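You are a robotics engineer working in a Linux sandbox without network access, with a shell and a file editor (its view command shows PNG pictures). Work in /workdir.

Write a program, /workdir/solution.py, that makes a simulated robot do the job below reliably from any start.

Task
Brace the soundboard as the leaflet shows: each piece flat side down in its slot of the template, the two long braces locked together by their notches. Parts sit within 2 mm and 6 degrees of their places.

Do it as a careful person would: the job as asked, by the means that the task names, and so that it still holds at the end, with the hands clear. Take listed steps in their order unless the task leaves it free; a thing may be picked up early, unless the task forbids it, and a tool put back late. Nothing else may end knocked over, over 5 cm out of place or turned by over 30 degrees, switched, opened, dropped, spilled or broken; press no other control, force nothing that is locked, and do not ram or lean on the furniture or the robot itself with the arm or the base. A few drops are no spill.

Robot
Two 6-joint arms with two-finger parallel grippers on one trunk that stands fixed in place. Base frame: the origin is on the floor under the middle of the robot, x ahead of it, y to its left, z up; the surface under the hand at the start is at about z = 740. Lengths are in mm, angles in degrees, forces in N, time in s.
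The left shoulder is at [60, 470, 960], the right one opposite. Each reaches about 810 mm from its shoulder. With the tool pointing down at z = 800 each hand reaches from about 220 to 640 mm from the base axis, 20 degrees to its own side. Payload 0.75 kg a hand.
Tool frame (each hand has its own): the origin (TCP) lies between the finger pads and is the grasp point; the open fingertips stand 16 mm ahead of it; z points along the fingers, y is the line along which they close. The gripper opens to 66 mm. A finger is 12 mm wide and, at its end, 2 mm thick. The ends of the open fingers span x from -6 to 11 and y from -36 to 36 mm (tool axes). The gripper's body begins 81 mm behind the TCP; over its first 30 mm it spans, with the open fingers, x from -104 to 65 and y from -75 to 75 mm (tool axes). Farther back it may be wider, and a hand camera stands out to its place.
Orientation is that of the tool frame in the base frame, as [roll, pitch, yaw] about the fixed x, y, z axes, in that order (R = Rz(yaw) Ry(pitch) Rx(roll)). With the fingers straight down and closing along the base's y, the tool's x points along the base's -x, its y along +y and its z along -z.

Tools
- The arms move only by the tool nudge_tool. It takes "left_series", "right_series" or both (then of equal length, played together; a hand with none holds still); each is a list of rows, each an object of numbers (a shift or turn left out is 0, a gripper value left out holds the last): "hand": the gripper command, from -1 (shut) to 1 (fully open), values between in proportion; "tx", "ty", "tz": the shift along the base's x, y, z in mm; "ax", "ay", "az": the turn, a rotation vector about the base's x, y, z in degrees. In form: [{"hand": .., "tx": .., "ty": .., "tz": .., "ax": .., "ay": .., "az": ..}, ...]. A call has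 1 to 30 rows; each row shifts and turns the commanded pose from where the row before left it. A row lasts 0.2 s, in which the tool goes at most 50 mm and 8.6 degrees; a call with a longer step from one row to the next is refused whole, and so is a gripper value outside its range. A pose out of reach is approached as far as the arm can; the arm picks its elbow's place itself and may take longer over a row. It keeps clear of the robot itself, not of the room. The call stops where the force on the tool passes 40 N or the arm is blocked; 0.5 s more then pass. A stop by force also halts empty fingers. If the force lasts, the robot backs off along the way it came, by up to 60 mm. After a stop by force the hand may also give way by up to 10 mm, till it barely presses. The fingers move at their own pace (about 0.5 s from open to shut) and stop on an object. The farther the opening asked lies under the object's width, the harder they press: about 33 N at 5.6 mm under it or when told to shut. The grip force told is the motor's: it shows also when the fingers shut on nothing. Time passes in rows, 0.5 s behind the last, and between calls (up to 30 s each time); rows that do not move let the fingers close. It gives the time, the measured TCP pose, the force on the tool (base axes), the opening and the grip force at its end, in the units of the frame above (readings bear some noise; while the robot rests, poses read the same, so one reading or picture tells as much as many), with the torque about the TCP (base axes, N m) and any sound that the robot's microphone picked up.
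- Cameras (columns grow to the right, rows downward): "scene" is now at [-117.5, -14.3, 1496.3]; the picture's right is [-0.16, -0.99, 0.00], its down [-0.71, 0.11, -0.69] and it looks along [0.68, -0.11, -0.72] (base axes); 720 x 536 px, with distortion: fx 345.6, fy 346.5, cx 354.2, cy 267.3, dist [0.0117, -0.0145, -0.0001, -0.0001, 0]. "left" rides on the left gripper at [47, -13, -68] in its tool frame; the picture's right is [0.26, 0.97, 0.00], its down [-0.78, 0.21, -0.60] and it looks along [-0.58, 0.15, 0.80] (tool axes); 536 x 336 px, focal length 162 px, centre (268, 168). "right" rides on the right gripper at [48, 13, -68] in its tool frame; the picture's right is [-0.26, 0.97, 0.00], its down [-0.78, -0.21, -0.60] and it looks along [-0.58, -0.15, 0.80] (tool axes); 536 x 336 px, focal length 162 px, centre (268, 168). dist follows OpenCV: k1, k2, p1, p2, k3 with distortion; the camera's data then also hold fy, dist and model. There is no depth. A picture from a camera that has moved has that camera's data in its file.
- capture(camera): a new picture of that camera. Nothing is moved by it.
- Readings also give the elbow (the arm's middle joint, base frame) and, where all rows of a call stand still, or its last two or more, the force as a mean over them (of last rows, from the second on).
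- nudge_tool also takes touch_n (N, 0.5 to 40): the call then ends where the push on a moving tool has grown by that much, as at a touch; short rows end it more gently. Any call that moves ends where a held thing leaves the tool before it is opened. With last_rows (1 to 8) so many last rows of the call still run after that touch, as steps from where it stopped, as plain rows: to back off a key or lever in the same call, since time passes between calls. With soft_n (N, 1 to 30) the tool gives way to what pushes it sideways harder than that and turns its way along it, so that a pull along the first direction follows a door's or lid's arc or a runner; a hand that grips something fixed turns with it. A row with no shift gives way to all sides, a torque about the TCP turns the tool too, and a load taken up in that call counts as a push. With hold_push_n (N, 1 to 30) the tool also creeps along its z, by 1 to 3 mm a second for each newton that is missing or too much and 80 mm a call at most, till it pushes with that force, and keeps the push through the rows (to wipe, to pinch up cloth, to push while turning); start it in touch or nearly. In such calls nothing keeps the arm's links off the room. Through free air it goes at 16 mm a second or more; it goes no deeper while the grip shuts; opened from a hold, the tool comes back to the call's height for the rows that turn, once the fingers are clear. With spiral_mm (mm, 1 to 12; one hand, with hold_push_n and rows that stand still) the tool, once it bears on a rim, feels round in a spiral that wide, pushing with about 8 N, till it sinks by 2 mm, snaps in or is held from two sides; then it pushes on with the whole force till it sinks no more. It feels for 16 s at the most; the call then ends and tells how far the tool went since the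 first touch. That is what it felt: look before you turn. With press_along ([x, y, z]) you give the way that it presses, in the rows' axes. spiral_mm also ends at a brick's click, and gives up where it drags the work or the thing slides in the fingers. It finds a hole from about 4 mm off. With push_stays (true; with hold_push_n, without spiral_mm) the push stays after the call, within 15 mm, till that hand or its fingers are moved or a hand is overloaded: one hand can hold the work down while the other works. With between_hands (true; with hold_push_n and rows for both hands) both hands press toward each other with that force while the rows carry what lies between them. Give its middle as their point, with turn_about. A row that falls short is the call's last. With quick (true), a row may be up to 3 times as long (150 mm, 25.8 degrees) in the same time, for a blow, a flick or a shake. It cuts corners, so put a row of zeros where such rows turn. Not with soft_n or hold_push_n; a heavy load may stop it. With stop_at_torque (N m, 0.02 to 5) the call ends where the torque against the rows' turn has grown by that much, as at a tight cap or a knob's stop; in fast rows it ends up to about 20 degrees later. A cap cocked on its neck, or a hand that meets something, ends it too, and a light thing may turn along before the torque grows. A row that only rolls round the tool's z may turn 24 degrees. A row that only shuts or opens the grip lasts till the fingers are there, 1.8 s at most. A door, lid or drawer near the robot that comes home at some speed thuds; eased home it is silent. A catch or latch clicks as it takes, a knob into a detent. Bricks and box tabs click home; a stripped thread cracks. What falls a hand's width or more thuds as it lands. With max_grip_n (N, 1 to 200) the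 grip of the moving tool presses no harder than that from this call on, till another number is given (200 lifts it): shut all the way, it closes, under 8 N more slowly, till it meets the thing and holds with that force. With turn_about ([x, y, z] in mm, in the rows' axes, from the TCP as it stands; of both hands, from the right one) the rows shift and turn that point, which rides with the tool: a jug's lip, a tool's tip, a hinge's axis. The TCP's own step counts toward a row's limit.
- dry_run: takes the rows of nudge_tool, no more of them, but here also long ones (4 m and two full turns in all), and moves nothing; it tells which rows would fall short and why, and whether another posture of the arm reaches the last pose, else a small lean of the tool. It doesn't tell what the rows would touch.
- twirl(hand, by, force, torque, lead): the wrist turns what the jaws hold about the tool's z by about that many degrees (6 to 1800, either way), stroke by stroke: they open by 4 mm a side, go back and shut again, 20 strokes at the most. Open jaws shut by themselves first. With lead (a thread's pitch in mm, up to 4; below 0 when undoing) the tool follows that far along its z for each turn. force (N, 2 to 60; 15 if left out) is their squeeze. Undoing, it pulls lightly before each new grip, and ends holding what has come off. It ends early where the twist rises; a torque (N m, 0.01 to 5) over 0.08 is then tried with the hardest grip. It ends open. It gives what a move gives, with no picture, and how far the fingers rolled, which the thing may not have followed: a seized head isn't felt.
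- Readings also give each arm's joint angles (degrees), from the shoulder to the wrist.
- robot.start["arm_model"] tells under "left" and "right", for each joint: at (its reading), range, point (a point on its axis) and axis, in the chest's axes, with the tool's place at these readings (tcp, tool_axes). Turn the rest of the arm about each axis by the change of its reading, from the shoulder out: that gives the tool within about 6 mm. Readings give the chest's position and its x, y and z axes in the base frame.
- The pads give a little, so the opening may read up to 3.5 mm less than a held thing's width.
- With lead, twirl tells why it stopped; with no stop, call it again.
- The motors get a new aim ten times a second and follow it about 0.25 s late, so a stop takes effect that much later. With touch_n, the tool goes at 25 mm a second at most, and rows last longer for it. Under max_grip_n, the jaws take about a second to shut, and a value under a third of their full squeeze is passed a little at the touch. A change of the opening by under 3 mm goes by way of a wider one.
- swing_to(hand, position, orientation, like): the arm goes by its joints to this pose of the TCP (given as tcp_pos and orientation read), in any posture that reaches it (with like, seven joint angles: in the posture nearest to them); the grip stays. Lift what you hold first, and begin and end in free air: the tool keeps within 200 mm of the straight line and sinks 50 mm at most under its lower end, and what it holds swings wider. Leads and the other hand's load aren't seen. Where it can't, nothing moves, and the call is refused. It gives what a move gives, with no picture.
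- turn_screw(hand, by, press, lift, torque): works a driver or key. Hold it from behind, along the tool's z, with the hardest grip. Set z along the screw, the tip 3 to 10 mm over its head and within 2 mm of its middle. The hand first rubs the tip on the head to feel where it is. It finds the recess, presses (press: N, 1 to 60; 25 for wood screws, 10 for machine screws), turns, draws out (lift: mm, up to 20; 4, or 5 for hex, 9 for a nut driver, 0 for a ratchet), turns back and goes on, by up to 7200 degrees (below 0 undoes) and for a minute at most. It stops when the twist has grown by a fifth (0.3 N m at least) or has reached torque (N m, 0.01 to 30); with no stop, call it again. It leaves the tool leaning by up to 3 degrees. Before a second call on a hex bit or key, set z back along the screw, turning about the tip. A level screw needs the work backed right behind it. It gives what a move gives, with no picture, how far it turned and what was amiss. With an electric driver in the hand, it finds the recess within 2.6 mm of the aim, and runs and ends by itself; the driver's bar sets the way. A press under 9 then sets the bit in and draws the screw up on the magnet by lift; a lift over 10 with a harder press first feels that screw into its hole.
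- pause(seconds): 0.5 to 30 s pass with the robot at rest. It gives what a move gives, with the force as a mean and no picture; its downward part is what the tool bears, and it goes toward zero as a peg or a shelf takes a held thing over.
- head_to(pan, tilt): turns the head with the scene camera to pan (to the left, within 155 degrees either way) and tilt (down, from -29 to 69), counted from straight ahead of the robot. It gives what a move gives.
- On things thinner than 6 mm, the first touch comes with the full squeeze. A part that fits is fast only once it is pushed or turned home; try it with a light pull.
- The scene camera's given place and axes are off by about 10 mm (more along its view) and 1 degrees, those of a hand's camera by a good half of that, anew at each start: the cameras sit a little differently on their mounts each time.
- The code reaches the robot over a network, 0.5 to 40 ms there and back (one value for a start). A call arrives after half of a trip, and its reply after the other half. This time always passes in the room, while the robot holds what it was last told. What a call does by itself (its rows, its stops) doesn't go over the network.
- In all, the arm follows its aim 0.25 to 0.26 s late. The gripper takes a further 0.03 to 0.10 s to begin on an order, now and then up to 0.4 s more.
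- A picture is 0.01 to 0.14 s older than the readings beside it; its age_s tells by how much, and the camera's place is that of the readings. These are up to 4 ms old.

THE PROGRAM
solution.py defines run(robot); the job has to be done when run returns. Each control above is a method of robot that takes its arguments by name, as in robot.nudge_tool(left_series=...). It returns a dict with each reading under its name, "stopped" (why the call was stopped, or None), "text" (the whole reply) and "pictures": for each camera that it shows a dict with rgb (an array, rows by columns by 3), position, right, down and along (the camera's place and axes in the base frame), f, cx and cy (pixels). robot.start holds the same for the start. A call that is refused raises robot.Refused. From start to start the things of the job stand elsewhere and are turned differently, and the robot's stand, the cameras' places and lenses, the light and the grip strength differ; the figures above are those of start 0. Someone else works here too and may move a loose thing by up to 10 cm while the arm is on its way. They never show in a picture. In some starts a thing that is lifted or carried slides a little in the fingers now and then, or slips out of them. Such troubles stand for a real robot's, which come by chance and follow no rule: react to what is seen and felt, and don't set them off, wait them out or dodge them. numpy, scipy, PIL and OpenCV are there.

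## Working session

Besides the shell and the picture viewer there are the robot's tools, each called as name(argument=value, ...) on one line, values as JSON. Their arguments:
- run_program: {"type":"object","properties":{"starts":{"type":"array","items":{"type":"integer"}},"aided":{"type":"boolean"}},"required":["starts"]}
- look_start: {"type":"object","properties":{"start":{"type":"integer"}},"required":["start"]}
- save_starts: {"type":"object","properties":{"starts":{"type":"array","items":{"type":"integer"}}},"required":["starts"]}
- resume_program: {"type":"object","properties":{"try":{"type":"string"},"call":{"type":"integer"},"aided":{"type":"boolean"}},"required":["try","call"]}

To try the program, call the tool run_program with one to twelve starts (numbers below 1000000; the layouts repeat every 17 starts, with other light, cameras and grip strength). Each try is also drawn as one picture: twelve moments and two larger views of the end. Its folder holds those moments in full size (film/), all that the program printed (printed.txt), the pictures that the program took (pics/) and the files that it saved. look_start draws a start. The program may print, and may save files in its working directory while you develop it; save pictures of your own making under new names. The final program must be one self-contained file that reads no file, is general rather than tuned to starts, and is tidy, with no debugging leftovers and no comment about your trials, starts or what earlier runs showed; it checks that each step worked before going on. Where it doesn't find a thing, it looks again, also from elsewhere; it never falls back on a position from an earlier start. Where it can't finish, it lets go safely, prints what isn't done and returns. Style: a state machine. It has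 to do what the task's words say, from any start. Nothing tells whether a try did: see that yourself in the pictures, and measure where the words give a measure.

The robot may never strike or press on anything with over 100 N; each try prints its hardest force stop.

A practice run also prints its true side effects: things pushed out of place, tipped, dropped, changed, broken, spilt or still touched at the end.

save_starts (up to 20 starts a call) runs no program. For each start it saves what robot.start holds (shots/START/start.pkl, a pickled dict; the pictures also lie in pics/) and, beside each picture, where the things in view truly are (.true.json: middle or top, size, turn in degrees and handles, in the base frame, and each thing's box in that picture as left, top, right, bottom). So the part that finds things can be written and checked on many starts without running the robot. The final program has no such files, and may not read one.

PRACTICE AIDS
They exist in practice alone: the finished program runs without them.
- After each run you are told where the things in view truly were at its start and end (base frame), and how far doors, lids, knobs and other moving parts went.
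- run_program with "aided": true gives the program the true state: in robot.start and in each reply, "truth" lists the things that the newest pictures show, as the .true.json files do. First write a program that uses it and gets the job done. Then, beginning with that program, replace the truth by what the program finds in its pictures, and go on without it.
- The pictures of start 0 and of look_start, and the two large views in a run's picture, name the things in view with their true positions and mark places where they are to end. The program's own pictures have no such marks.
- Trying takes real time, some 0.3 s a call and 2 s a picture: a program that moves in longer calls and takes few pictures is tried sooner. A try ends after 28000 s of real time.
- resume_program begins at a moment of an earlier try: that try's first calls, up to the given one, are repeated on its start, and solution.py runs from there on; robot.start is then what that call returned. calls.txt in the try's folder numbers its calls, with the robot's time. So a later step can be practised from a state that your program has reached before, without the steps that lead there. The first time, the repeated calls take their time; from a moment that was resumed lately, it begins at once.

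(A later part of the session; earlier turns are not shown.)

```bash
cd /workdir && cat src/a_geo.py src/b_kin.py src/c_view.py
```

```text
import copy
from collections import Counter, namedtuple
from functools import lru_cache

import numpy as np
import cv2
from scipy import ndimage
from scipy.interpolate import CubicSpline
from scipy.linalg import block_diag
from scipy.spatial import ConvexHull, cKDTree
from scipy.spatial.transform import Rotation

DEG = np.pi / 180


# ----------------------------------------------------------------------------
# Rigid motions, as 4 x 4 matrices in mm
# ----------------------------------------------------------------------------

def frame(rotation=None, origin=(0, 0, 0)):
    pose = np.eye(4)
    if rotation is not None:
        pose[:3, :3] = rotation
    pose[:3, 3] = origin
    return pose


def shift(x=0.0, y=0.0, z=0.0):
    return frame(None, (x, y, z))


def turn(axis, degrees):
    c, s = np.cos(degrees * DEG), np.sin(degrees * DEG)
    i, j = {"x": (1, 2), "y": (2, 0), "z": (0, 1)}[axis]
    pose = np.eye(4)
    pose[i, i], pose[i, j], pose[j, i], pose[j, j] = c, -s, s, c
    return pose


def flat_pose(x, y, z, yaw):
    return shift(x, y, z) @ turn("z", yaw)


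def inverse(pose):
    return frame(pose[:3, :3].T, -pose[:3, :3].T @ pose[:3, 3])


def apply(pose, points):
    return np.asarray(points) @ pose[:3, :3].T + pose[:3, 3]


def twist(step):
    """The motion of a step: three shifts in mm and a rotation vector in degrees."""
    return frame(cv2.Rodrigues(np.asarray(step[3:], float) * DEG)[0], step[:3])


def twists(steps):
    poses = np.tile(np.eye(4), (len(steps), 1, 1))
    poses[:, :3, :3] = Rotation.from_rotvec(steps[:, 3:], degrees=True).as_matrix()
    poses[:, :3, 3] = steps[:, :3]
    return poses


def rotation_vector(matrix):
    return Rotation.from_matrix(matrix).as_rotvec(degrees=True)


def offset(start, end):
    """The step from start to end, in the axes of start."""
    motion = inverse(start) @ end
    return np.r_[motion[:3, 3], rotation_vector(motion[:3, :3])]


def difference(start, end):
    """The step from start to end, in the base's axes."""
    return np.r_[end[:3, 3] - start[:3, 3], rotation_vector(end[:3, :3] @ start[:3, :3].T)]


def moved(pose, step):
    """The pose after a step in the base's axes."""
    return frame(twist(step)[:3, :3] @ pose[:3, :3], pose[:3, 3] + step[:3])


def raised(pose, height):
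    return shift(z=height) @ pose


def yaw_of(pose):
    return np.arctan2(pose[1, 0], pose[0, 0]) / DEG


def wrap(degrees, period=360):
    return (degrees + period / 2) % period - period / 2


def norm(vector):
    return float(np.linalg.norm(vector))


def first(entries):
    return entries[0]


def unit(vectors):
    return vectors / np.maximum(np.linalg.norm(vectors, axis=-1, keepdims=True), 1e-9)


# ----------------------------------------------------------------------------
# The arms' kinematics
# ----------------------------------------------------------------------------

SIDE = {"left": -1, "right": 1}
UPPER_ARM, ELBOW_OFFSET, FOREARM, HAND = 300.0, 60.0, 300.0, 200.0
JOINT_MIN = np.array([-175, -104, 2, -175, -105, -175.0])
JOINT_MAX = np.array([175, 70, 178, 175, 126, 175.0])
POINTING_DOWN = turn("y", 180)


def shoulder(side):
    return np.array([60.0, -470.0 * SIDE[side], 960.0])


def links(side, q):
    """The frames at the shoulder, the elbow, the wrist and the TCP."""
    sign = SIDE[side]
    upper = frame(None, shoulder(side)) @ turn("z", sign * q[0]) @ turn("y", q[1])
    elbow = upper @ shift(ELBOW_OFFSET, 0, UPPER_ARM) @ turn("y", q[2] - 90)
    wrist = elbow @ shift(FOREARM) @ turn("x", sign * q[3]) @ turn("y", q[4])
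    return upper, elbow, wrist, wrist @ turn("x", sign * q[5]) @ shift(HAND) @ turn("y", 90)


def forward(side, q):
    return links(side, q)[3]


def joints_for(side, pose):
    """The joint angles that give this pose of the TCP, or None beyond the arm's length."""
    sign = SIDE[side]
    wrist = pose[:3, 3] - HAND * pose[:3, 2] - shoulder(side)
    upper, bend = np.hypot(UPPER_ARM, ELBOW_OFFSET), np.arctan2(ELBOW_OFFSET, UPPER_ARM)
    cosine = (wrist @ wrist - upper ** 2 - FOREARM ** 2) / (2 * upper * FOREARM)
    if abs(cosine) >= 1:
        return None
    fold = np.arccos(cosine)
    lean = (np.arctan2(np.hypot(wrist[0], wrist[1]), wrist[2])
            - np.arctan2(FOREARM * np.sin(fold), upper + FOREARM * cosine))
    q = np.array([np.arctan2(wrist[1], wrist[0]), lean - bend, fold + bend]) / DEG
    rest = (turn("z", q[0]) @ turn("y", q[1] + q[2] - 90)).T[:3, :3] @ (pose @ turn("y", -90))[:3, :3]
    hand = np.array([np.arctan2(rest[1, 0], -rest[2, 0]), np.arccos(np.clip(rest[0, 0], -1, 1)),
                     np.arctan2(rest[0, 1], rest[0, 2])]) / DEG
    return np.r_[q, hand] * [sign, 1, 1, sign, 1, sign]


# ----------------------------------------------------------------------------
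# Pictures, and fitting a pose to edges in them
# ----------------------------------------------------------------------------

def given_pose(picture):
    axes = np.array([picture["right"], picture["down"], picture["along"]], float).T
    return frame(Rotation.from_matrix(axes).as_matrix(), picture["position"])


def sample(image, pixels):
    """The image's values at any array of (column, row) places."""
    places = (pixels - 0.5).astype(np.float32).reshape(-1, 1, 2)
    parts = [cv2.remap(image, places[i:i + 30000], None, cv2.INTER_LINEAR, borderMode=cv2.BORDER_REPLICATE)
             for i in range(0, len(places), 30000)]
    shape = pixels.shape[:-1] + image.shape[2:]
    return np.concatenate(parts).reshape(shape) if parts else np.zeros(shape, np.float32)


def blurred(image, sigma):
    return cv2.GaussianBlur(image.astype(np.float32), (0, 0), sigma)


def lattice(area, cell):
    return np.meshgrid(np.arange(area[0], area[1], cell), np.arange(area[2], area[3], cell), indexing="ij")


def ramp(values, low, high):
    return np.clip((values - low) / (high - low), 0, 1)


class Camera:
    """A lens at a pose. The robot hides some of its pixels, and pieces cover some more."""

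    def __init__(self, picture, pose):
        self.pose = pose
        self.focal = np.array([picture["f"], picture.get("fy", picture["f"])])
        self.centre = np.array([picture["cx"], picture["cy"]])
        self.dist = np.array(picture.get("dist", np.zeros(5)), float)
        self.size = np.array(np.shape(picture["rgb"])[1::-1])
        self.hidden = self.covered = np.zeros(self.size[::-1], np.float32)

    @property
    def eye(self):
        return self.pose[:3, 3]

    def lens(self, local):
        flat = local[..., :2] / np.maximum(local[..., 2:], 1e-3)
        if self.dist.any():
            r2 = np.minimum((flat ** 2).sum(-1, keepdims=True), 2.5)
            flat = flat * (1 + r2 * (self.dist[0] + r2 * (self.dist[1] + r2 * self.dist[4])))
        return np.clip(flat * self.focal + self.centre, -5000, 5000)

    def project(self, points, pose=None):
        return self.lens(apply(inverse(self.pose if pose is None else pose), points))

    def sees(self, pixels):
        return ((pixels > 3) & (pixels < self.size - 3)).all(-1) & (sample(self.hidden, pixels) < 0.3)

    def normals(self, points, tangents, across):
        """Pixels of edge points, the edges' normals there, and pixels per mm along across."""
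        pixels = self.project(points)
        along = unit(self.project(points + 0.05 * tangents) - pixels)
        normals = np.stack([along[:, 1], -along[:, 0]], -1)
        scale = ((self.project(points + 0.05 * across) - pixels) * normals).sum(1) / 0.05
        return pixels, normals * np.where(scale < 0, -1, 1)[:, None], abs(scale)

    def slopes(self, points, normals, pose):
        """How far points move along their normals in the picture for a step of a pose that carries them."""
        pixels = self.project(points)
        pull = np.stack([((self.project(points + 0.01 * axis) - pixels) * normals).sum(1) / 0.01
                         for axis in np.eye(3)], -1)
        return np.c_[pull @ pose[:3, :3], DEG * np.cross(points - pose[:3, 3], pull) @ pose[:3, :3]]


class View(Camera):
    """A picture, with how sure its camera's pose is."""

    def __init__(self, name, picture, pose, spread, gains=(1, 1, 1)):
        super().__init__(picture, pose)
        self.name, self.spread, self.located = name, spread, False
        self.raw = np.asarray(picture["rgb"], np.float32)[..., :3]
        self.balance(gains)

    def balance(self, gains):
        self.rgb = blurred(self.raw * np.array(gains, np.float32), 0.6)
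        self.blurs = {}

    def layers(self, blur):
        """For each pixel: how pale it is, how much like fresh wood, and whether the robot leaves it free."""
        if blur not in self.blurs:
            red, green, blue = (blurred(self.rgb, blur) if blur else self.rgb).transpose(2, 0, 1) + 5
            woody = ramp(red / green, 0.85, 1.0) * ramp(red / green, 1.62, 1.42) * ramp(blue / red, 0.9, 0.78)
            seen = np.pad(1 - self.hidden[2:-2, 2:-2], 2)
            self.blurs[blur] = np.dstack([np.log(green + blue), woody, seen]).astype(np.float32)
        return self.blurs[blur]


def strongest_step(rise, places, reach):
    """The place and height of the best peak in each row of rise; near ones are preferred."""
    rows = np.arange(len(rise))
    peak = np.zeros(rise.shape, bool)
    peak[:, 1:-1] = (rise[:, 1:-1] >= rise[:, :-2]) & (rise[:, 1:-1] > rise[:, 2:])
    best = np.argmax(rise * peak * (1 - 0.4 * (places / reach) ** 2), 1)
    height = (rise * peak)[rows, best]
    weight = np.maximum(rise - 0.6 * height[:, None], 0) * (abs(places - places[best][:, None]) < 1.1)
    return (weight * places).sum(1) / np.maximum(weight.sum(1), 1e-6), height


def jacobian(function, x, step=1e-3):
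    value = function(x)
    return value, np.stack([(function(x + step * axis) - value) / step for axis in np.eye(len(x))], -1)


def robust_fit(misses, x, prior, noise, rounds=3):
    """Gauss-Newton on misses(x) with outliers damped; prior is the information of x about 0."""
    for _ in range(rounds):
        value, slope = jacobian(misses, x)
        weight = 1 / (1 + (value / noise) ** 2) ** 2 / noise ** 2
        information = (slope.T * weight) @ slope + prior
        x = x - np.linalg.solve(information, slope.T @ (weight * value) + prior @ x)
    return x, np.linalg.inv(information)


def anneal(score, spread, blurs, seed=0, count=400):
    """Search for the step with the best score(steps, blur), from wide to narrow."""
    random = np.random.default_rng(seed)
    mean, scatter = np.zeros(len(spread)), spread
    information = np.linalg.inv(spread)
    for blur in blurs:
        steps = random.multivariate_normal(mean, scatter, count, method="eigh")
        steps[0] = mean
        merit = score(steps, blur) - 0.002 * np.einsum("ni,ij,nj->n", steps, information, steps)
        best = steps[np.argsort(-merit)[:count // 12]]
        mean, scatter = best.mean(0), 0.9 * np.cov(best.T) + 0.3 * scatter
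    return mean


def spread_of(*sigmas):
    return np.diag(np.array(sigmas, float) ** 2)
```

```bash
cd /workdir && cat src/d_template.py src/e_solid.py
```

```text
# ----------------------------------------------------------------------------
# The template. Its frame lies on the floor of the slots where the long braces
# cross; x runs to the neck.
# ----------------------------------------------------------------------------

BENCH_Z = 740.0
BOARD_Z = 752.0
FLOOR_Z = 755.0
SLOT_DEPTH = 2.8
BOARD_BOX = (-258.0, 208.0, -165.0, 165.0)
NOTCH_AT = 26.0
SOUND_HOLE = (70.0, 43.85)
OUTLINE = (202.0, 203.2, 201.4, 191.7, 172.3, 147.2, 119.7, 98.2, 95.0,
           108.1, 134.6, 164.7, 188.3, 204.0, 213.6, 216.4, 214.8, 213.4)
OUTLINE_ANGLES = (0, 13.21, 22.97, 31.17, 38.35, 45.28, 53.32, 66.88, 83.93,
                  99.46, 111.34, 120.0, 127.98, 136.2, 144.96, 155.11, 168.48, 180)

# name: kind of piece, x, y, turn, length, width; in the leaflet's order
SLOTS = {
    "bridge plate": ("bridge plate", -75.1, 0.0, 90, 85.1, 33.1),
    "notched long brace": ("notched long brace", -18.45, -18.45, 45, 293.5, 8.9),
    "lapped long brace": ("lapped long brace", -18.45, 18.45, -45, 293.5, 8.9),
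    "long tone bar": ("long tone bar", -134.0, -13.0, 74, 197.5, 8.9),
    "short tone bar": ("short tone bar", -177.7, 17.0, 74, 141.6, 8.9),
    "far lower finger brace": ("finger brace", -11.0, 59.0, 45, 45.3, 7.9),
    "near lower finger brace": ("finger brace", -11.0, -59.0, -45, 45.3, 7.9),
    "far upper finger brace": ("finger brace", 93.0, 53.0, 0, 45.3, 7.9),
    "near upper finger brace": ("finger brace", 93.0, -53.0, 0, 45.3, 7.9),
    "flat neck brace": ("flat neck brace", 157.0, 0.0, 90, 121.1, 19.0),
    "thick cross bar": ("thick cross bar", 128.0, 0.0, 90, 171.3, 11.9),
}
ORANGE = np.array([160.0, 95.0, 55.0])


def slot_pose(name):
    return flat_pose(*SLOTS[name][1:3], 0, SLOTS[name][3])


def outline(count):
    """Points round the template's edge, and the outward normals there."""
    curve = CubicSpline(np.array(OUTLINE_ANGLES) * DEG, OUTLINE, bc_type="clamped")
    angle = np.linspace(-np.pi, np.pi, count, endpoint=False)
    radius, slope = curve(abs(angle))[:, None], (curve(abs(angle), 1) * np.sign(angle))[:, None]
    out = np.c_[np.cos(angle), np.sin(angle), 0 * angle]
    round_ = np.c_[-np.sin(angle), np.cos(angle), 0 * angle]
    return radius * out - [20, 0, 0], unit(radius * out - slope * round_)


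def template_edges():
    """Points where dark meets orange, the normals into the orange, its width, and the slots' names."""
    parts = [(*outline(360), 6.0, "")]
    angle = np.linspace(0, 2 * np.pi, 80, endpoint=False)
    ring = np.c_[np.cos(angle), np.sin(angle), 0 * angle]
    parts.append((ring * SOUND_HOLE[1] + [SOUND_HOLE[0], 0, 0], -ring, 4.0, ""))
    for name, (_, _, _, _, length, width) in SLOTS.items():
        pose = slot_pose(name)
        along = np.linspace(2.5 - length / 2, length / 2 - 2.5, int(length / 4))
        if "long brace" in name:
            along = along[abs(along - NOTCH_AT) > 8]
        across = np.linspace(2.5 - width / 2, width / 2 - 2.5, max(3, int(width / 3)))
        for sign in (1, -1):
            for x, y, axis, room in ((along, sign * width / 2, 1, width), (sign * length / 2, across, 0, length)):
                points = apply(pose, np.stack(np.broadcast_arrays(x, y, 0.0), -1))
                parts.append((points, np.tile(-sign * pose[:3, axis], (len(points), 1)), room, name))
    return (np.vstack([p[0] for p in parts]), np.vstack([p[1] for p in parts]),
            np.concatenate([[p[2]] * len(p[0]) for p in parts]),
            np.concatenate([[p[3]] * len(p[0]) for p in parts]))


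def orangeness(rgb):
    red, green = rgb[..., 0], rgb[..., 1]
    return ramp((red - green) / (red + 25), 0.19, 0.30) * ramp(red, 50, 85)


class Template:
    """The template's place on the bench; it also tells where a camera truly is."""

    def __init__(self, pose):
        self.pose = pose
        points, normals, self.room, self.names = template_edges()
        self.points, self.normals = apply(pose, points), normals @ pose[:3, :3].T
        self.filled = []

    @classmethod
    def search(cls, view):
        """Find the template in a picture of the whole bench; None where it doesn't show."""
        cell, area, half = 4.0, (0, 1100, -800, 800), 68
        xs, ys = lattice(area, cell)
        pixels = view.project(np.dstack([xs, ys, 0 * xs + FLOOR_Z]))
        seen = sample(view.rgb, pixels) * view.sees(pixels)[..., None]
        seen = blurred(np.dstack([seen[..., 0] - seen[..., 1], 0.4 * seen[..., 0]]), 0.8)
        best = (0.0, None)
        for yaw in range(0, 360, 4):
            sketch = cls.sketch(yaw, cell, half)
            match = cv2.matchTemplate(seen, sketch, cv2.TM_CCOEFF_NORMED)
            _, value, _, (column, row) = cv2.minMaxLoc(match)
            if value > best[0]:
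                best = value, flat_pose(area[0] + (row + half) * cell, area[2] + (column + half) * cell,
                                        FLOOR_Z, yaw)
        if best[0] < 0.25:
            return None
        template, given = cls(best[1]), view.pose
        view.spread = spread_of(10, 10, 10, 1.5, 1.5, 1.5)
        if not template.locate(view):
            return None
        pose = given @ inverse(view.pose) @ template.pose
        template = cls(flat_pose(pose[0, 3], pose[1, 3], FLOOR_Z, yaw_of(pose)))
        view.pose = template.pose @ inverse(pose) @ given
        return template

    @staticmethod
    def sketch(yaw, cell, half):
        image = np.full((2 * half + 1, 2 * half + 1, 2), (-25, 22), np.float32)

        def fill(points, colour):
            corners = apply(turn("z", yaw), points)[:, 1::-1] / cell + half
            cv2.fillPoly(image, [np.int32(corners * 16)], colour, shift=4)

        x0, x1, y0, y1 = BOARD_BOX
        fill(np.array([[x0, y0, 0], [x1, y0, 0], [x1, y1, 0], [x0, y1, 0]]), (30, 60))
        points, normals = outline(60)
        fill(points + 5 * normals, (55, 60))
        fill(points - 2 * normals, (12, 26))
        angle = np.linspace(0, 2 * np.pi, 20)
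        fill(np.c_[np.cos(angle), np.sin(angle), 0 * angle] * SOUND_HOLE[1] + [SOUND_HOLE[0], 0, 0], (30, 60))
        for name, (*_, length, width) in SLOTS.items():
            box = np.array([[-1, -1, 0], [1, -1, 0], [1, 1, 0], [-1, 1, 0]]) * [length / 2, width / 2 - 2, 0]
            fill(apply(slot_pose(name), box), (55, 60))
        return blurred(image, 0.8)

    def slot(self, name):
        return self.pose @ slot_pose(name)

    def open_edges(self):
        return ~np.isin(self.names, self.filled)

    def match(self, view, reach):
        """The edge points that are found, where, the normals, and how many ought to show."""
        towards = ((view.eye - self.points) * self.normals).sum(1)
        points = self.points + np.outer(towards < 0, [0, 0, SLOT_DEPTH])
        pixels, normals, scale = view.normals(points, np.cross(self.normals, [0, 0, 1]), self.normals)
        showing = (self.room - SLOT_DEPTH * abs(towards) / max(view.eye[2] - FLOOR_Z, 1)) * scale
        keep = self.open_edges() & (showing > (1.5 if view.name == "scene" else 3)) & view.sees(pixels)
        keep &= sample(view.covered, pixels) < 0.3
        points, pixels, normals = points[keep], pixels[keep], normals[keep]
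        places = np.arange(-reach - 1.5, reach + 1.51, 0.25)
        rgb = sample(view.rgb, pixels[:, None] + places[:, None] * normals[:, None])
        rise = rgb[:, 8:-4, 0] - rgb[:, 4:-8, 0]
        if view.name != "scene":
            rise = rise * (orangeness(rgb[:, 12:]) > 0.1)
        place, height = strongest_step(rise, places[6:-6], reach)
        found = height > 7
        return points[found], (pixels + place[:, None] * normals)[found], normals[found], len(points)

    def coarse_step(self, view, start, spread, seed):
        keep = np.flatnonzero(self.open_edges())[::3]
        bright = apply(inverse(start), self.points[keep] + 3 * self.normals[keep])
        dark = apply(inverse(start), self.points[keep] - 7 * self.normals[keep])
        orange = orangeness(view.rgb) * (1 - view.hidden)
        count = max(view.sees(view.lens(bright)).sum(), 20)

        def score(steps, blur):
            poses, image = twists(steps), np.pad(blurred(orange, blur)[1:-1, 1:-1], 1)
            sums = [sample(image, view.lens((points - poses[:, None, :3, 3]) @ poses[:, :3, :3])).sum(1)
                    for points in (bright, dark)]
            return (sums[0] - sums[1]) / count

        blurs = np.array([5, 5, 4, 4, 3, 3, 2, 2, 1.5, 1.5, 1]) * (0.4 if view.name == "scene" else 1)
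        return anneal(score, spread, blurs, seed)

    def locate(self, view, attempts=3):
        """Correct the view's pose by the template's edges; False where too little of them shows."""
        start, spread = view.pose, view.spread
        prior, best = np.linalg.inv(spread), None
        if self.match(view, 2)[3] < 30:
            return False
        for attempt in range(attempts + 1):
            step = self.coarse_step(view, start, spread, attempt) if attempt else np.zeros(6)
            for reach in (6, 4, 2.5, 2, 1.5):
                view.pose = start @ twist(step)
                points, pixels, normals, showing = self.match(view, reach)

                def misses(x):
                    return ((view.project(points, start @ twist(x)) - pixels) * normals).sum(1)

                step, scatter = robust_fit(misses, step, prior, reach / 3)
            hits = int((abs(misses(step)) < 0.5).sum())
            if step @ prior @ step < 60 and (best is None or hits > best[0]):
                best = hits, hits / max(showing, 1), step, scatter
            if best and best[1] > 0.75 and best[0] > 60:
                break
        if not best or best[0] < 30 or best[1] < 0.45:
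            view.pose = start
            return False
        view.pose, view.spread, view.located = start @ twist(best[2]), best[3], True
        return True

    def gains(self, view):
        """The gains that give the slots' floor its known colour in this view."""
        keep = self.open_edges() & (self.room > 7)
        pixels = view.project(self.points[keep] + 4 * self.normals[keep])
        colours = sample(view.raw, pixels[view.sees(pixels)])
        if len(colours) < 40:
            return None
        red = colours[:, 0] / np.maximum(colours[:, 1], 1)
        return ORANGE / np.median(colours[red >= np.median(red)], 0)


# ----------------------------------------------------------------------------
# The shape of a hand and its arm, in convex parts
# ----------------------------------------------------------------------------

MOUNT = {"left": twist([47.7, -12.6, -68, -31.13, -23.97, 72.44]),
         "right": twist([47.5, 12.6, -67, -25.67, -33.37, 100.8])}
FINGERTIP = np.array([3.0, 0.0, 17.1])
PAD_GAP = 0.33
# Cuts through a finger: z, least x, greatest x, thickness
FINGER_END = ((17.1, -1.95, 7.9, 1.9), (2.1, -4.4, 11.2, 7.6))
FINGER = (FINGER_END[0], (-34, -12, 17.5, 27), (-45, -18, 27, 29), (-81, -22, 24, 24))


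def box(low, high):
    return np.array([[x, y, z] for x in (low[0], high[0]) for y in (low[1], high[1]) for z in (low[2], high[2])], float)


def finger_part(cuts, opening, sign):
    return np.array([[x, sign * (opening / 2 + PAD_GAP + y), z]
                     for z, x0, x1, thickness in cuts for x in (x0, x1) for y in (0, thickness)])


def finger_parts(opening):
    return [finger_part(cuts, opening, sign) for cuts in zip(FINGER, FINGER[1:]) for sign in (1, -1)]


def body_parts(side):
    return [box((-104, -75, -135), (65, 75, -81)), box((-45, -45, -230), (45, 45, -135)),
            apply(MOUNT[side], box((-21, -21, -25), (21, 21, 0)))]


def arm_parts(side, q):
    _, elbow, wrist, _ = links(side, q)
    return [apply(elbow, box((-45, -40, -45), (FOREARM + 20, 40, 45))),
            apply(elbow @ turn("y", 90 - q[2]), box((-ELBOW_OFFSET - 40, -55, -UPPER_ARM), (0, 55, 20)))]


def filled(corners, counts):
    """A lattice of points through a part with eight corners."""
    points = corners.reshape(2, 2, 2, 3)
    for axis, count in enumerate(counts):
        points = np.linspace(points.take(0, axis), points.take(1, axis), count, axis=axis)
    return points.reshape(-1, 3)


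@lru_cache(maxsize=200)
def finger_points(opening):
    return np.vstack([filled(finger_part(FINGER_END, opening, sign), (6, 5, 2)) for sign in (1, -1)]
                     + [filled(part, (6, 4, 3)) for part in finger_parts(opening)[:4]])


@lru_cache(maxsize=2)
def body_points(side):
    return np.vstack([filled(part, (3, 7, 2) if i else (14, 12, 2)) for i, part in enumerate(body_parts(side))])


def shadow(view, parts):
    """The pixels that these parts, given in the base frame, may cover."""
    mask = np.zeros(view.hidden.shape, np.uint8)
    for corners in parts:
        local = apply(inverse(view.pose), filled(corners, (6, 6, 6)))
        local = local[local[:, 2] > 3]
        if len(local) > 2:
            cv2.fillConvexPoly(mask, cv2.convexHull(np.int32(view.lens(local) * 8 - 4)), 1, shift=3)
    return cv2.dilate(mask, np.ones((5, 5))).astype(np.float32)


def fingertip_edges(view, opening, reach):
    """Points of the fingertips' outline, where a view posed in the tool's frame shows them, and the normals."""
    found = []
    for sign in (1, -1):
        corners = finger_part(FINGER_END, opening, sign)
        pixels = view.project(corners)
        hull = ConvexHull(pixels).vertices
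        for a, b in zip(hull, np.roll(hull, -1)):
            length = norm(pixels[b] - pixels[a])
            if min(a, b) > 3 or a ^ b not in (1, 2, 4) or length < 5:
                continue
            points = corners[a] + np.linspace(0.2, 0.8, int(length / 2))[:, None] * (corners[b] - corners[a])
            normal = (pixels[b] - pixels[a])[::-1] * [1, -1] / length
            places = np.arange(-reach - 1, reach + 1.01, 0.25)
            green = sample(view.rgb[..., 1], view.project(points)[:, None] + places[:, None] * normal)
            place, height = strongest_step(green[:, 4:] - green[:, :-4], places[2:-2], reach)
            found += [(p, view.project(p) + d * normal, normal) for p, d in zip(points[height > 8], place[height > 8])]
    return [np.array(column) for column in zip(*found)] if len(found) > 15 else None


def behind_box(low, high, eye, points):
    """Whether a box lies between the eye and each point, all in the box's frame."""
    rays = points - eye
    cuts = (np.array([low, high])[:, None] - eye) / np.where(abs(rays) < 1e-9, 1e-9, rays)
    return np.maximum(cuts.min(0).max(1), 0) < np.minimum(cuts.max(0).min(1), 1)
```

```bash
cd /workdir && cat src/f_piece.py src/g_arm.py
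```

```text
# ----------------------------------------------------------------------------
# The pieces. A piece's frame lies in the middle of its flat side; x runs along
# it (to the notch, where it has one) and z up. It is known by the outline of
# its upper face, which is the brightest thing about.
# ----------------------------------------------------------------------------

NOTCH_WIDTH, NOTCH_DEPTH = 9.0, 8.0


class Shape:
    """A bar whose upper face follows a profile of (x, height)."""

    def __init__(self, width, profile, notch=None):
        self.profile = np.array(profile, float)
        length, self.height = 2 * self.profile[-1, 0], self.profile[:, 1].max()
        self.length, self.width, self.notch = length, width, notch
        self.high = np.array([length / 2, width / 2, self.height])
        self.low = self.high * [-1, -1, 0]
        self.corners = box(self.low, self.high)
        self.bulk = filled(self.corners, (int(length / 6), 3, 2))
        self.thin = bool(self.height < 8)
        x, y = np.reshape(np.meshgrid(np.linspace(-0.5, 0.5, int(length)) * length,
                                      np.linspace(-0.5, 0.5, int(width) + 6) * width), (2, -1))
        self.skin = np.c_[x, y, self.top(x)]
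        along = np.linspace(1.5 - length / 2, length / 2 - 1.5, int(np.clip(length / 2, 24, 110)))
        if notch == "up":
            along = along[abs(along - NOTCH_AT) > NOTCH_WIDTH / 2 + 1.5]
        across = np.linspace(1.3 - width / 2, width / 2 - 1.3, max(5, int(width / 2)))
        rims = [(along, sign * width / 2, (0, sign)) for sign in (1, -1)]
        rims += [(sign * length / 2, across, (sign, 0)) for sign in (1, -1)]
        x, y, ox, oy = np.hstack([np.broadcast_arrays(x, y, *out) for x, y, out in rims])
        rise = (self.top(0.999 * x + 0.01) - self.top(0.999 * x - 0.01)) / 0.02
        self.points = np.c_[x, y, self.top(x)]
        self.faces = unit(np.c_[-rise, 0 * x, 1 + 0 * x])
        self.outwards = unit(np.c_[ox, oy, ox * rise])
        self.tangents = np.cross(self.faces, self.outwards)
        self.at_end = ox != 0
        # For the coarse search: two to four stretches of each side, and the two ends
        stretches = 4 if length > 150 else 2
        group = np.where(self.at_end, 2 * stretches + (ox > 0), (x / length + 0.5) * stretches // 1 + stretches * (oy > 0))
        self.coarse = np.array([np.flatnonzero(group == g)[np.linspace(0, (group == g).sum() - 1, 5).round().astype(int)]
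                                for g in range(2 * stretches + 2)])

    def top(self, x):
        return np.interp(x, *self.profile.T)

    def showing(self, view, pose, others):
        """The outline's points that ought to show past the other pieces: their numbers, pixels and normals."""
        points, axes = apply(pose, self.points), pose[:3, :3].T
        pixels, normals, scale = view.normals(points, self.tangents @ axes, self.outwards @ axes)
        rays = unit(apply(inverse(pose), view.eye) - self.points)
        keep = ((rays * self.faces).sum(1) > 0.15) & view.sees(pixels)
        keep &= scale * np.where(self.at_end, self.length, self.width) > 2.2
        for other in others:
            back = inverse(other.pose)
            keep &= ~behind_box(other.shape.low - 0.5, other.shape.high + 0.5, apply(back, view.eye), apply(back, points))
        return np.flatnonzero(keep), pixels[keep], normals[keep]

    def contrast(self, view, poses, blur=0.0):
        """For each pose and each stretch of the outline: how far it is paler inside than out, and how much shows."""
        index = self.coarse.ravel()
        step = max(1.3, (1.4 + blur) * norm(poses[0, :3, 3] - view.eye) / view.focal[0])
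        inward = np.minimum(step, np.where(self.at_end, 6, self.width / 2))[index, None]
        points = np.vstack([self.points[index] - inward * self.outwards[index],
                            self.points[index] + (step + 0.5) * self.outwards[index]])
        local = inverse(view.pose) @ poses
        pixels = view.lens(points @ local[:, :3, :3].transpose(0, 2, 1) + local[:, None, :3, 3])
        pale, woody, seen = sample(view.layers(blur), pixels).reshape(len(poses), 2, -1, 3).transpose(3, 1, 0, 2)
        rays = unit(local[:, :3, 3])
        facing = -(rays[:, :, None] * local[:, :3, :3]).sum(1) @ self.faces[index].T
        shows = seen.min(0) * ramp(facing, 0.05, 0.25)
        value = np.tanh((pale[0] - pale[1]) / 0.3)
        value = np.minimum(value, value * woody[0]) * shows
        return [part.reshape(len(poses), -1, 5).mean(2) for part in (value, shows)]

    def merit(self, views, poses, blur=0.0):
        """How well each pose explains the views, from below 0 up to 1."""
        value, shows = np.sum([self.contrast(view, poses, blur) for view in views], axis=0)
        stretches = (value + 0.3 * 0.25) / (shows + 0.25)
        return 0.6 * stretches.mean(1) + 0.4 * stretches.min(1)

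    def blur(self, spread):
        """How unsure the places of the piece's corners are with this spread of its pose, in mm."""
        return norm(np.sqrt(np.diag(spread)) * np.r_[1, 1, 1, DEG * self.high[[1, 0, 0]]])

    def doubt(self, camera, pose, spread, others):
        """The blur that would be left after one more view."""
        index, _, normals = self.showing(camera, pose, others)
        slope = camera.slopes(apply(pose, self.points[index]), normals, pose)
        return self.blur(np.linalg.inv(slope.T @ slope / 1.5 ** 2 + np.linalg.inv(spread)))

    def match(self, view, pose, reach, others):
        """The numbers of the outline's points that are found, where, the normals, and how many ought to show."""
        index, pixels, normals = self.showing(view, pose, others)
        places = np.arange(-reach - 1.5, reach + 1.51, 0.25)
        green = sample(view.rgb[..., 1], pixels[:, None] + places[:, None] * normals[:, None])
        bright = np.maximum(green[:, :-12], green[:, 2:-10])
        brightest = bright.max(1, keepdims=True, initial=1)
        fall = (green[:, 4:-8] - green[:, 8:-4]) * ramp(bright / brightest, 0.65, 0.92)
        place, height = strongest_step(fall, places[6:-6], reach)
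        found = height > 7
        return index[found], (pixels + place[:, None] * normals)[found], normals[found], len(index)


def tapered(length, height, taper=1.0, end=None):
    half, end = length / 2, end or height
    return (-half, end), (taper - half, height), (half - taper, height), (half, end)


LONG_PROFILE = ((-146, 4), (-98.5, 12.1), (-59.5, 10), (-13.5, 16), (96, 16), (146, 4))
SHAPES = {
    "bridge plate": Shape(32, tapered(84, 4.4)),
    "notched long brace": Shape(8, LONG_PROFILE, "up"),
    "lapped long brace": Shape(8, LONG_PROFILE, "down"),
    "long tone bar": Shape(8, tapered(196, 13, 42, 4)),
    "short tone bar": Shape(8, tapered(140, 13, 39, 4)),
    "finger brace": Shape(7, tapered(44, 11, 12.4, 4)),
    "flat neck brace": Shape(18, tapered(120, 6)),
    "thick cross bar": Shape(11, tapered(170, 17, 42, 7)),
}


def notch_pixels(camera, pose):
    """Two lines along a long brace: past where a notch on top would show, and past where one below would."""
    side, along = np.sign(apply(inverse(pose), camera.eye)[1]), NOTCH_AT + np.arange(-15, 15.1)
    return camera.project(apply(pose, [[(x, y, z) for x in along] for y, z in ((-2 * side, 16), (4 * side, 2.5))]))


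def notch_contrasts(view, pose):
    """How far the colour changes on each of those lines."""
    return [max(min(norm(colours[i - 2:i + 3].mean(0) - colours[i + k - 2:i + k + 3].mean(0)) for k in (-8, 8))
                for i in range(11, 20)) for colours in np.log(sample(view.rgb, notch_pixels(view, pose)) + 5)]


class Piece:
    """A piece, where it was last seen, and the slot that it has been put in."""

    def __init__(self, kind, pose):
        self.kind, self.pose, self.slot = kind, pose, None
        self.views, self.told_apart, self.handled = [], False, False

    @property
    def shape(self):
        return SHAPES[self.kind]


def candidates(shape, views, places, stances, count):
    """Likely poses of a piece, best first, with their merits. Its middle is over one of the places."""
    view, poses = views[0], []
    pale, woody, seen = view.layers(0).transpose(2, 0, 1)
    across = 2 * int((shape.width + 16) * view.focal[0] / norm(places.mean(0) - view.eye)) + 3
    standing_out = (pale - cv2.erode(blurred(pale, 1), np.ones((across, across))) > 0.3) & (woody > 0.4)
    possible = cv2.dilate((standing_out | (seen < 0.5)).astype(np.float32), np.ones((2, 2)))
    spine = np.linspace(-0.42, 0.42, 9) * shape.length
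    spine = np.c_[spine, 0 * spine, shape.top(spine)]
    for stance in stances:
        middles = places[sample(possible, view.project(places + [0, 0, apply(stance, spine[4])[2]])) > 0.5]
        for yaw in np.arange(0, 360 if shape.notch else 180, min(8, 400 / shape.length)):
            turned = turn("z", yaw) @ stance
            keep = sample(possible, view.project(middles[:, None] + apply(turned, spine))).mean(1) > 0.85
            poses.append(np.tile(turned, (keep.sum(), 1, 1)))
            poses[-1][:, :3, 3] += middles[keep]
    poses = np.concatenate(poses)
    blur = 2 if len(stances) > 2 else 0
    merits = np.concatenate([shape.merit(views, poses[i:i + 4000], blur) for i in range(0, len(poses), 4000)] + [[]])
    found = []
    while len(found) < count and len(poses) and merits.max() > 0.1:
        best = poses[np.argmax(merits)]
        free = 1.0 if blur else 0.002
        spread = spread_of(2, 1.5, 3 * free, 8 * free, 5 * free, 200 / shape.length)
        found.append(settle(shape, views, best, spread, (2, 2, 1, 1, 1, 0, 0, 0) if blur else (0, 0, 0, 0)))
        near = inverse(best) @ poses
        apart = (abs(near[:, :2, 3]) > [0.3 * shape.length, 8]).any(1) | (abs(near[:, 1, 1]) < 0.94)
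        poses, merits = poses[apart], merits[apart]
    return sorted(found, key=lambda entry: -entry[1])


def settle(shape, views, pose, spread, blurs=(3, 3, 2, 2, 1, 1, 0, 0, 0), seed=0):
    """The best pose about a given one, and its merit. The spread is in the piece's own axes."""
    step = anneal(lambda steps, blur: shape.merit(views, pose @ twists(steps), blur), spread, blurs, seed)
    pose = pose @ twist(step)
    return pose, float(shape.merit(views, pose[None])[0])


class Fit:
    """A piece's pose fitted to the edges in some views, whose own poses may give a little."""

    def __init__(self, shape, views, start, prior, spread, others=(), reaches=(3, 2, 1.5, 1.5)):
        self.shape, self.pose, self.views = shape, start, [copy.copy(view) for view in views]
        size = 6 + 7 * len(views)
        known = block_diag(np.linalg.inv(spread), *[block_diag(np.linalg.inv(view.spread), 25) for view in views])
        swell = np.zeros(len(views))
        for reach in reaches:
            matches = [shape.match(view, self.pose, reach, others) for view in self.views]
            for _ in range(2):
                misses, slopes = zip(*[self.misses(i, *match[:3], swell[i], size) for i, match in enumerate(matches)])
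                miss, slope = np.concatenate(misses), np.vstack(slopes)
                weight = 1 / (1 + (3 * miss / reach) ** 2) ** 2 / 0.4 ** 2
                state = np.concatenate([offset(prior, self.pose)] + [
                    np.r_[offset(given.pose, view.pose), s] for given, view, s in zip(views, self.views, swell)])
                scatter = np.linalg.inv((slope.T * weight) @ slope + known)
                step = -scatter @ (slope.T @ (weight * miss) + known @ state)
                self.pose = self.pose @ twist(step[:6])
                for view, part in zip(self.views, step[6:].reshape(-1, 7)):
                    view.pose = view.pose @ twist(part[:6])
                swell += step[12::7]
        self.spread = scatter[:6, :6]
        self.strain = float(state @ known @ state)
        self.hits = [match[0][abs(miss) < 0.6] for match, miss in zip(matches, misses)]
        self.shown = [match[3] for match in matches]
        self.share = sum(map(len, self.hits)) / max(sum(self.shown), 10)
        self.worth = self.share - 0.004 * self.strain

    def misses(self, number, index, pixels, normals, swell, size):
        view = self.views[number]
        points = apply(self.pose, self.shape.points[index])
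        miss = ((view.project(points) - pixels) * normals).sum(1)
        slope = np.zeros((len(index), size))
        slope[:, :6] = view.slopes(points, normals, self.pose)
        slope[:, 6 + 7 * number:12 + 7 * number] = -view.slopes(points, normals, view.pose)
        slope[:, 12 + 7 * number] = 1
        return miss + swell, slope


# ----------------------------------------------------------------------------
# An arm. Its readings are off by a shift of its base, a turn of each joint and
# a slip of the camera's mount; these are learnt from views of the template.
# ----------------------------------------------------------------------------

ERROR_SIZE = np.r_[10, 10, 4, [3] * 6, [4] * 3, [0.6] * 3]
MODEL_SPREAD = spread_of(0.6, 0.6, 0.6, 0.17, 0.17, 0.17)
# A joint gives to a torque (N m a degree), and its friction (degrees) grows with the weight on it
STIFFNESS = np.array([1.4, 3.5, 3.5, 0.8, 1.2, 0.2])
FRICTION = np.array([0.28, 0.15, 0.28, 0.12, 0.13, 0.3])
ROW_SHIFT, ROW_TURN, MOST_ROWS = 45.0, 8.0, 30
FULLY_OPEN = 66.0


class Trouble(Exception):
    """A step didn't work."""


class Arm:
    def __init__(self, rig, side):
        self.rig, self.side = rig, side
        self.error, self.doubt = np.zeros(15), np.diag(ERROR_SIZE ** 2)
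        self.sightings, self.fingertips = [], None
        self.correction = np.eye(4)
        self.load = self.hold = None
        self.trims = np.zeros((2, 6))
        self.command = self.read_pose

    def reading(self, name):
        return self.rig.reading[f"{self.side}_{name}"]

    @property
    def opening(self):
        return self.reading("opening")

    @property
    def read_pose(self):
        rotation = Rotation.from_euler("xyz", self.reading("orientation"), degrees=True).as_matrix()
        return frame(rotation, self.reading("tcp_pos"))

    @property
    def q(self):
        rounded, exact = np.delete(self.reading("joint angles"), 2), joints_for(self.side, self.read_pose)
        return exact if exact is not None and abs(exact - rounded).max() < 1 else rounded

    def tool_at(self, q, error=None):
        error = self.error if error is None else error
        return shift(*error[:3]) @ forward(self.side, q + error[3:9])

    def mount(self, error=None):
        return MOUNT[self.side] @ twist((self.error if error is None else error)[9:])

    def camera_at(self, q, error=None):
        return self.tool_at(q, error) @ self.mount(error)

    @property
    def pose(self):
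        """Where the tool truly is."""
        return self.correction @ self.tool_at(self.q)

    def solve(self, pose):
        """The readings with which the tool truly stands at this pose, and the room that this leaves the joints."""
        q = joints_for(self.side, shift(*-self.error[:3]) @ inverse(self.correction) @ pose)
        if q is None:
            return None, -np.inf
        q = q - self.error[3:9]
        return q, min(2 * (JOINT_MAX[1] - q[1]), 0.5 * (JOINT_MAX[5] - 8 - abs(q[5])), 100 - abs(q[0]),
                      q[2] - 20, 160 - q[2], 75 - abs(q[3]), q[4] - 12, 122 - q[4])

    def joints(self, pose, margin=0.0):
        q, room = self.solve(pose)
        return q if room > margin else None

    def lifted(self, q, height):
        """The readings with the tool that much higher; a stretched arm draws in for it."""
        pose = forward(self.side, q)
        wrist = pose[:3, 3] - HAND * pose[:3, 2] - shoulder(self.side)
        reach = max(norm(wrist), 585.0)
        inward = min(1.0, np.sqrt(max(reach ** 2 - (wrist[2] + height) ** 2, 0)) / norm(wrist[:2])) - 1
        return joints_for(self.side, shift(*inward * wrist[:2], height) @ pose)

    def camera_spread(self):
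        q = self.q
        camera = self.camera_at(q)
        slope = jacobian(lambda error: offset(camera, self.camera_at(q, error)), self.error)[1]
        return 2 * (slope @ self.doubt @ slope.T + MODEL_SPREAD)

    def learn(self, view):
        """Take a view that the template has located into the model of the arm's errors."""
        if (np.sqrt(np.diag(view.spread)) < [0.7, 0.7, 0.7, 0.2, 0.2, 0.2]).all():
            weights = np.linalg.cholesky(np.linalg.inv(view.spread + MODEL_SPREAD)).T
            apart = [sighting for sighting in self.sightings if abs(sighting[0] - view.q).max() > 4]
            self.sightings = apart + [(view.q, view.pose, weights)]
            self.refit()

    def refit(self):
        def misses(error):
            parts = [weights @ offset(seen, self.camera_at(q, error)) for q, seen, weights in self.sightings]
            if self.fingertips:
                view, points, pixels, normals = self.fingertips
                parts.append(((view.project(points, self.mount(error)) - pixels) * normals).sum(1) / 0.6)
            return np.concatenate(parts)

        prior = np.diag(ERROR_SIZE ** -2.0)
        for rounds in range(3 if len(self.sightings) < 8 else 1):
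            value, slope = jacobian(misses, self.error)
            weight = 1 / (1 + (value / 3) ** 2) if rounds or len(self.sightings) >= 8 else np.ones(len(value))
            self.doubt = np.linalg.inv((slope.T * weight) @ slope + prior)
            self.error = self.error - self.doubt @ (slope.T @ (weight * value) + prior @ self.error)

    def find_fingertips(self, views):
        """Learn the camera's mount from the fingertips, which stand still while the background changes."""
        view = copy.copy(views[0])
        view.rgb = np.percentile([each.rgb for each in views], 80, axis=0).astype(np.float32)
        for reach in (8, 5, 3, 2):
            view.pose = self.mount()
            edges = fingertip_edges(view, self.opening, reach)
            if edges:
                self.fingertips = (view, *edges)
                self.refit()

    def adopt(self, view):
        """Trust this view of the arm's own camera over the model, while the arm stays near."""
        self.correction = view.pose @ inverse(self.camera_at(view.q))

    def parts(self):
        pose = self.pose
        return ([apply(pose, part) for part in finger_parts(self.opening) + body_parts(self.side)]
                + [part + self.error[:3] for part in arm_parts(self.side, self.q + self.error[3:9])])

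    def grips(self, shape):
        return abs(self.opening - shape.width + 1.2) < 2.8

    def points(self):
        """Points all over the hand and its load, in the tool's frame."""
        points = np.vstack([finger_points(self.opening), body_points(self.side)])
        return np.vstack([points, apply(self.hold, self.load.shape.bulk)]) if self.load else points

    # Moving

    def lead(self, q, ways):
        """How far the joints' aims must lie from these readings, to reach them going these ways."""
        top, elbow, wrist, tool = (link[:3, 3] for link in links(self.side, q))
        out, weight = turn("z", SIDE[self.side] * q[0])[:3, 0], 0.8 * wrist + 0.2 * tool
        sag = np.array([0, (weight - top) @ out / 392, (weight - elbow) @ out / 520, 0, (tool - wrist) @ out / 700, 0])
        return ways * (FRICTION + 0.55 * abs(sag)) - sag + (self.trims * [ways < 0, ways > 0]).sum(0)

    def loaded(self, q, force):
        """How far the joints' aims must lead for the fingertips to push with this force."""
        slope = jacobian(lambda angles: apply(forward(self.side, angles), FINGERTIP), q)[1]
        return slope.T @ force / 1000 / DEG / STIFFNESS

    def aimed(self, aim):
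        return forward(self.side, np.clip(aim, JOINT_MIN + [0, 0, 10, 0, 0, 0.5], JOINT_MAX - 0.2))

    def swing(self, q):
        """Go by the joints to these readings; this also fixes the commanded pose anew. The ways that they went."""
        ways = np.sign(q - self.q) * (abs(q - self.q) > 0.03)
        aim = q + self.lead(q, ways)
        command = self.aimed(aim)
        stopped = self.rig.call("swing_to", hand=self.side, position=command[:3, 3].tolist(),
                                orientation=Rotation.from_matrix(command[:3, :3]).as_euler("xyz", True).tolist(),
                                like=np.insert(aim, 2, 0).tolist())
        self.command = self.read_pose if stopped else command
        if stopped:
            raise Trouble(f"the {self.side} arm {stopped}")
        return ways

    def play(self, commands):
        """Command these poses row by row."""
        rows, last = [], self.command
        for command in commands:
            step = difference(last, command)
            count = int(np.ceil(max(norm(step[:3]) / ROW_SHIFT, norm(step[3:]) / ROW_TURN, 1)))
            rows += [dict(zip(("tx", "ty", "tz", "ax", "ay", "az"), map(float, step / count)))] * count
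            last = command
        for done in range(0, len(rows), MOST_ROWS):
            stopped = self.rig.call("nudge_tool", **{f"{self.side}_series": rows[done:done + MOST_ROWS]})
            if stopped:
                self.swing(self.q)
                raise Trouble(f"the {self.side} arm {stopped}")
        self.command = last

    def follow(self, path, forces=None):
        """Go along joint readings; with forces, the shoulder keeps bearing down unless the path clearly rises."""
        path, ways, commands = np.array([self.q, *path]), np.zeros(6), []
        for i in range(1, len(path)):
            ahead = path[min(i + 2, len(path) - 1)] - path[max(i - 2, 0)]
            ways = np.where(abs(ahead) > 0.03, np.sign(ahead), ways)
            if forces and ahead[1] > -0.6:
                ways[1] = 1
            push = self.loaded(path[i], forces[i - 1]) if forces else 0
            commands.append(self.aimed(path[i] + self.lead(path[i], ways) + push))
        self.play(commands + commands[-1:])

    def move(self, path):
        self.follow(path)
        if abs(path[-1] - self.q).max() > 2:
            self.swing(path[-1])

    def line(self, pose, pace):
        """Joint readings along the straight way to a pose, pace mm to a row."""
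        start = self.pose
        step = difference(start, pose)
        count = int(np.ceil(max(norm(step[:3]), 3 * norm(step[3:])) / pace)) + 1
        path = [self.joints(moved(start, step * part), -6) for part in eased(count)]
        if any(q is None for q in path):
            raise Trouble(f"the {self.side} arm can't reach there")
        return path

    def glide(self, pose, pace=8.0, within=None, tries=5):
        """Go straight to a pose; with within, correct till the fingertips are that near."""
        path = self.line(pose, pace)
        self.move(path)
        for _ in range(tries if within else 0):
            miss = difference(self.pose @ shift(*FINGERTIP), pose @ shift(*FINGERTIP))
            if norm(miss[:3]) < within and norm(miss[3:]) < 0.5 * within:
                break
            ways = self.swing(path[-1])
            self.trims = np.clip(self.trims + 0.3 * (path[-1] - self.q) * [ways < 0, ways > 0], -0.25, 0.25)

    def rise(self, height):
        self.move([self.lifted(self.q, height * part) for part in eased(int(height / 3.5) + 1)])

    def press(self, stations):
        """Go through stations of (pose, force, rows) in touch with the work, pushing with those forces."""
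        pose, force, path, forces = self.pose, np.zeros(3), [], []
        for next_pose, next_force, rows in stations:
            for part in np.arange(1, rows + 1) / rows:
                path.append(self.joints(moved(pose, part * difference(pose, next_pose)), -6))
                forces.append(force + part * (next_force - force))
            pose, force = next_pose, np.asarray(next_force, float)
        if any(q is None for q in path):
            raise Trouble(f"the {self.side} arm can't reach there")
        self.follow(path, forces)

    def relax(self):
        """Stop pushing: friction keeps the joints where they are."""
        self.follow([self.q])

    def set_fingers(self, opening):
        row = {"hand": float(np.clip(2 * opening / FULLY_OPEN - 1, -1, 1))}
        self.rig.call("nudge_tool", **{f"{self.side}_series": [row, {"tx": 0}, {"tx": 0}]})


def eased(count):
    """The shares of a way after each of so many rows, slow at both ends."""
    time = np.arange(1, count + 1) / count
    return time - 0.8 * np.sin(2 * np.pi * time) / (2 * np.pi)


def tool_pose(tip, heading, pitch=0.0, lean=0.0):
    """The tool with its fingertips at tip. Its camera looks toward heading, where pitch turns the fingers too;
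    lean turns them to the left of that."""
    return flat_pose(*tip, heading) @ turn("x", lean) @ turn("y", -pitch) @ POINTING_DOWN @ shift(*-FINGERTIP)
```

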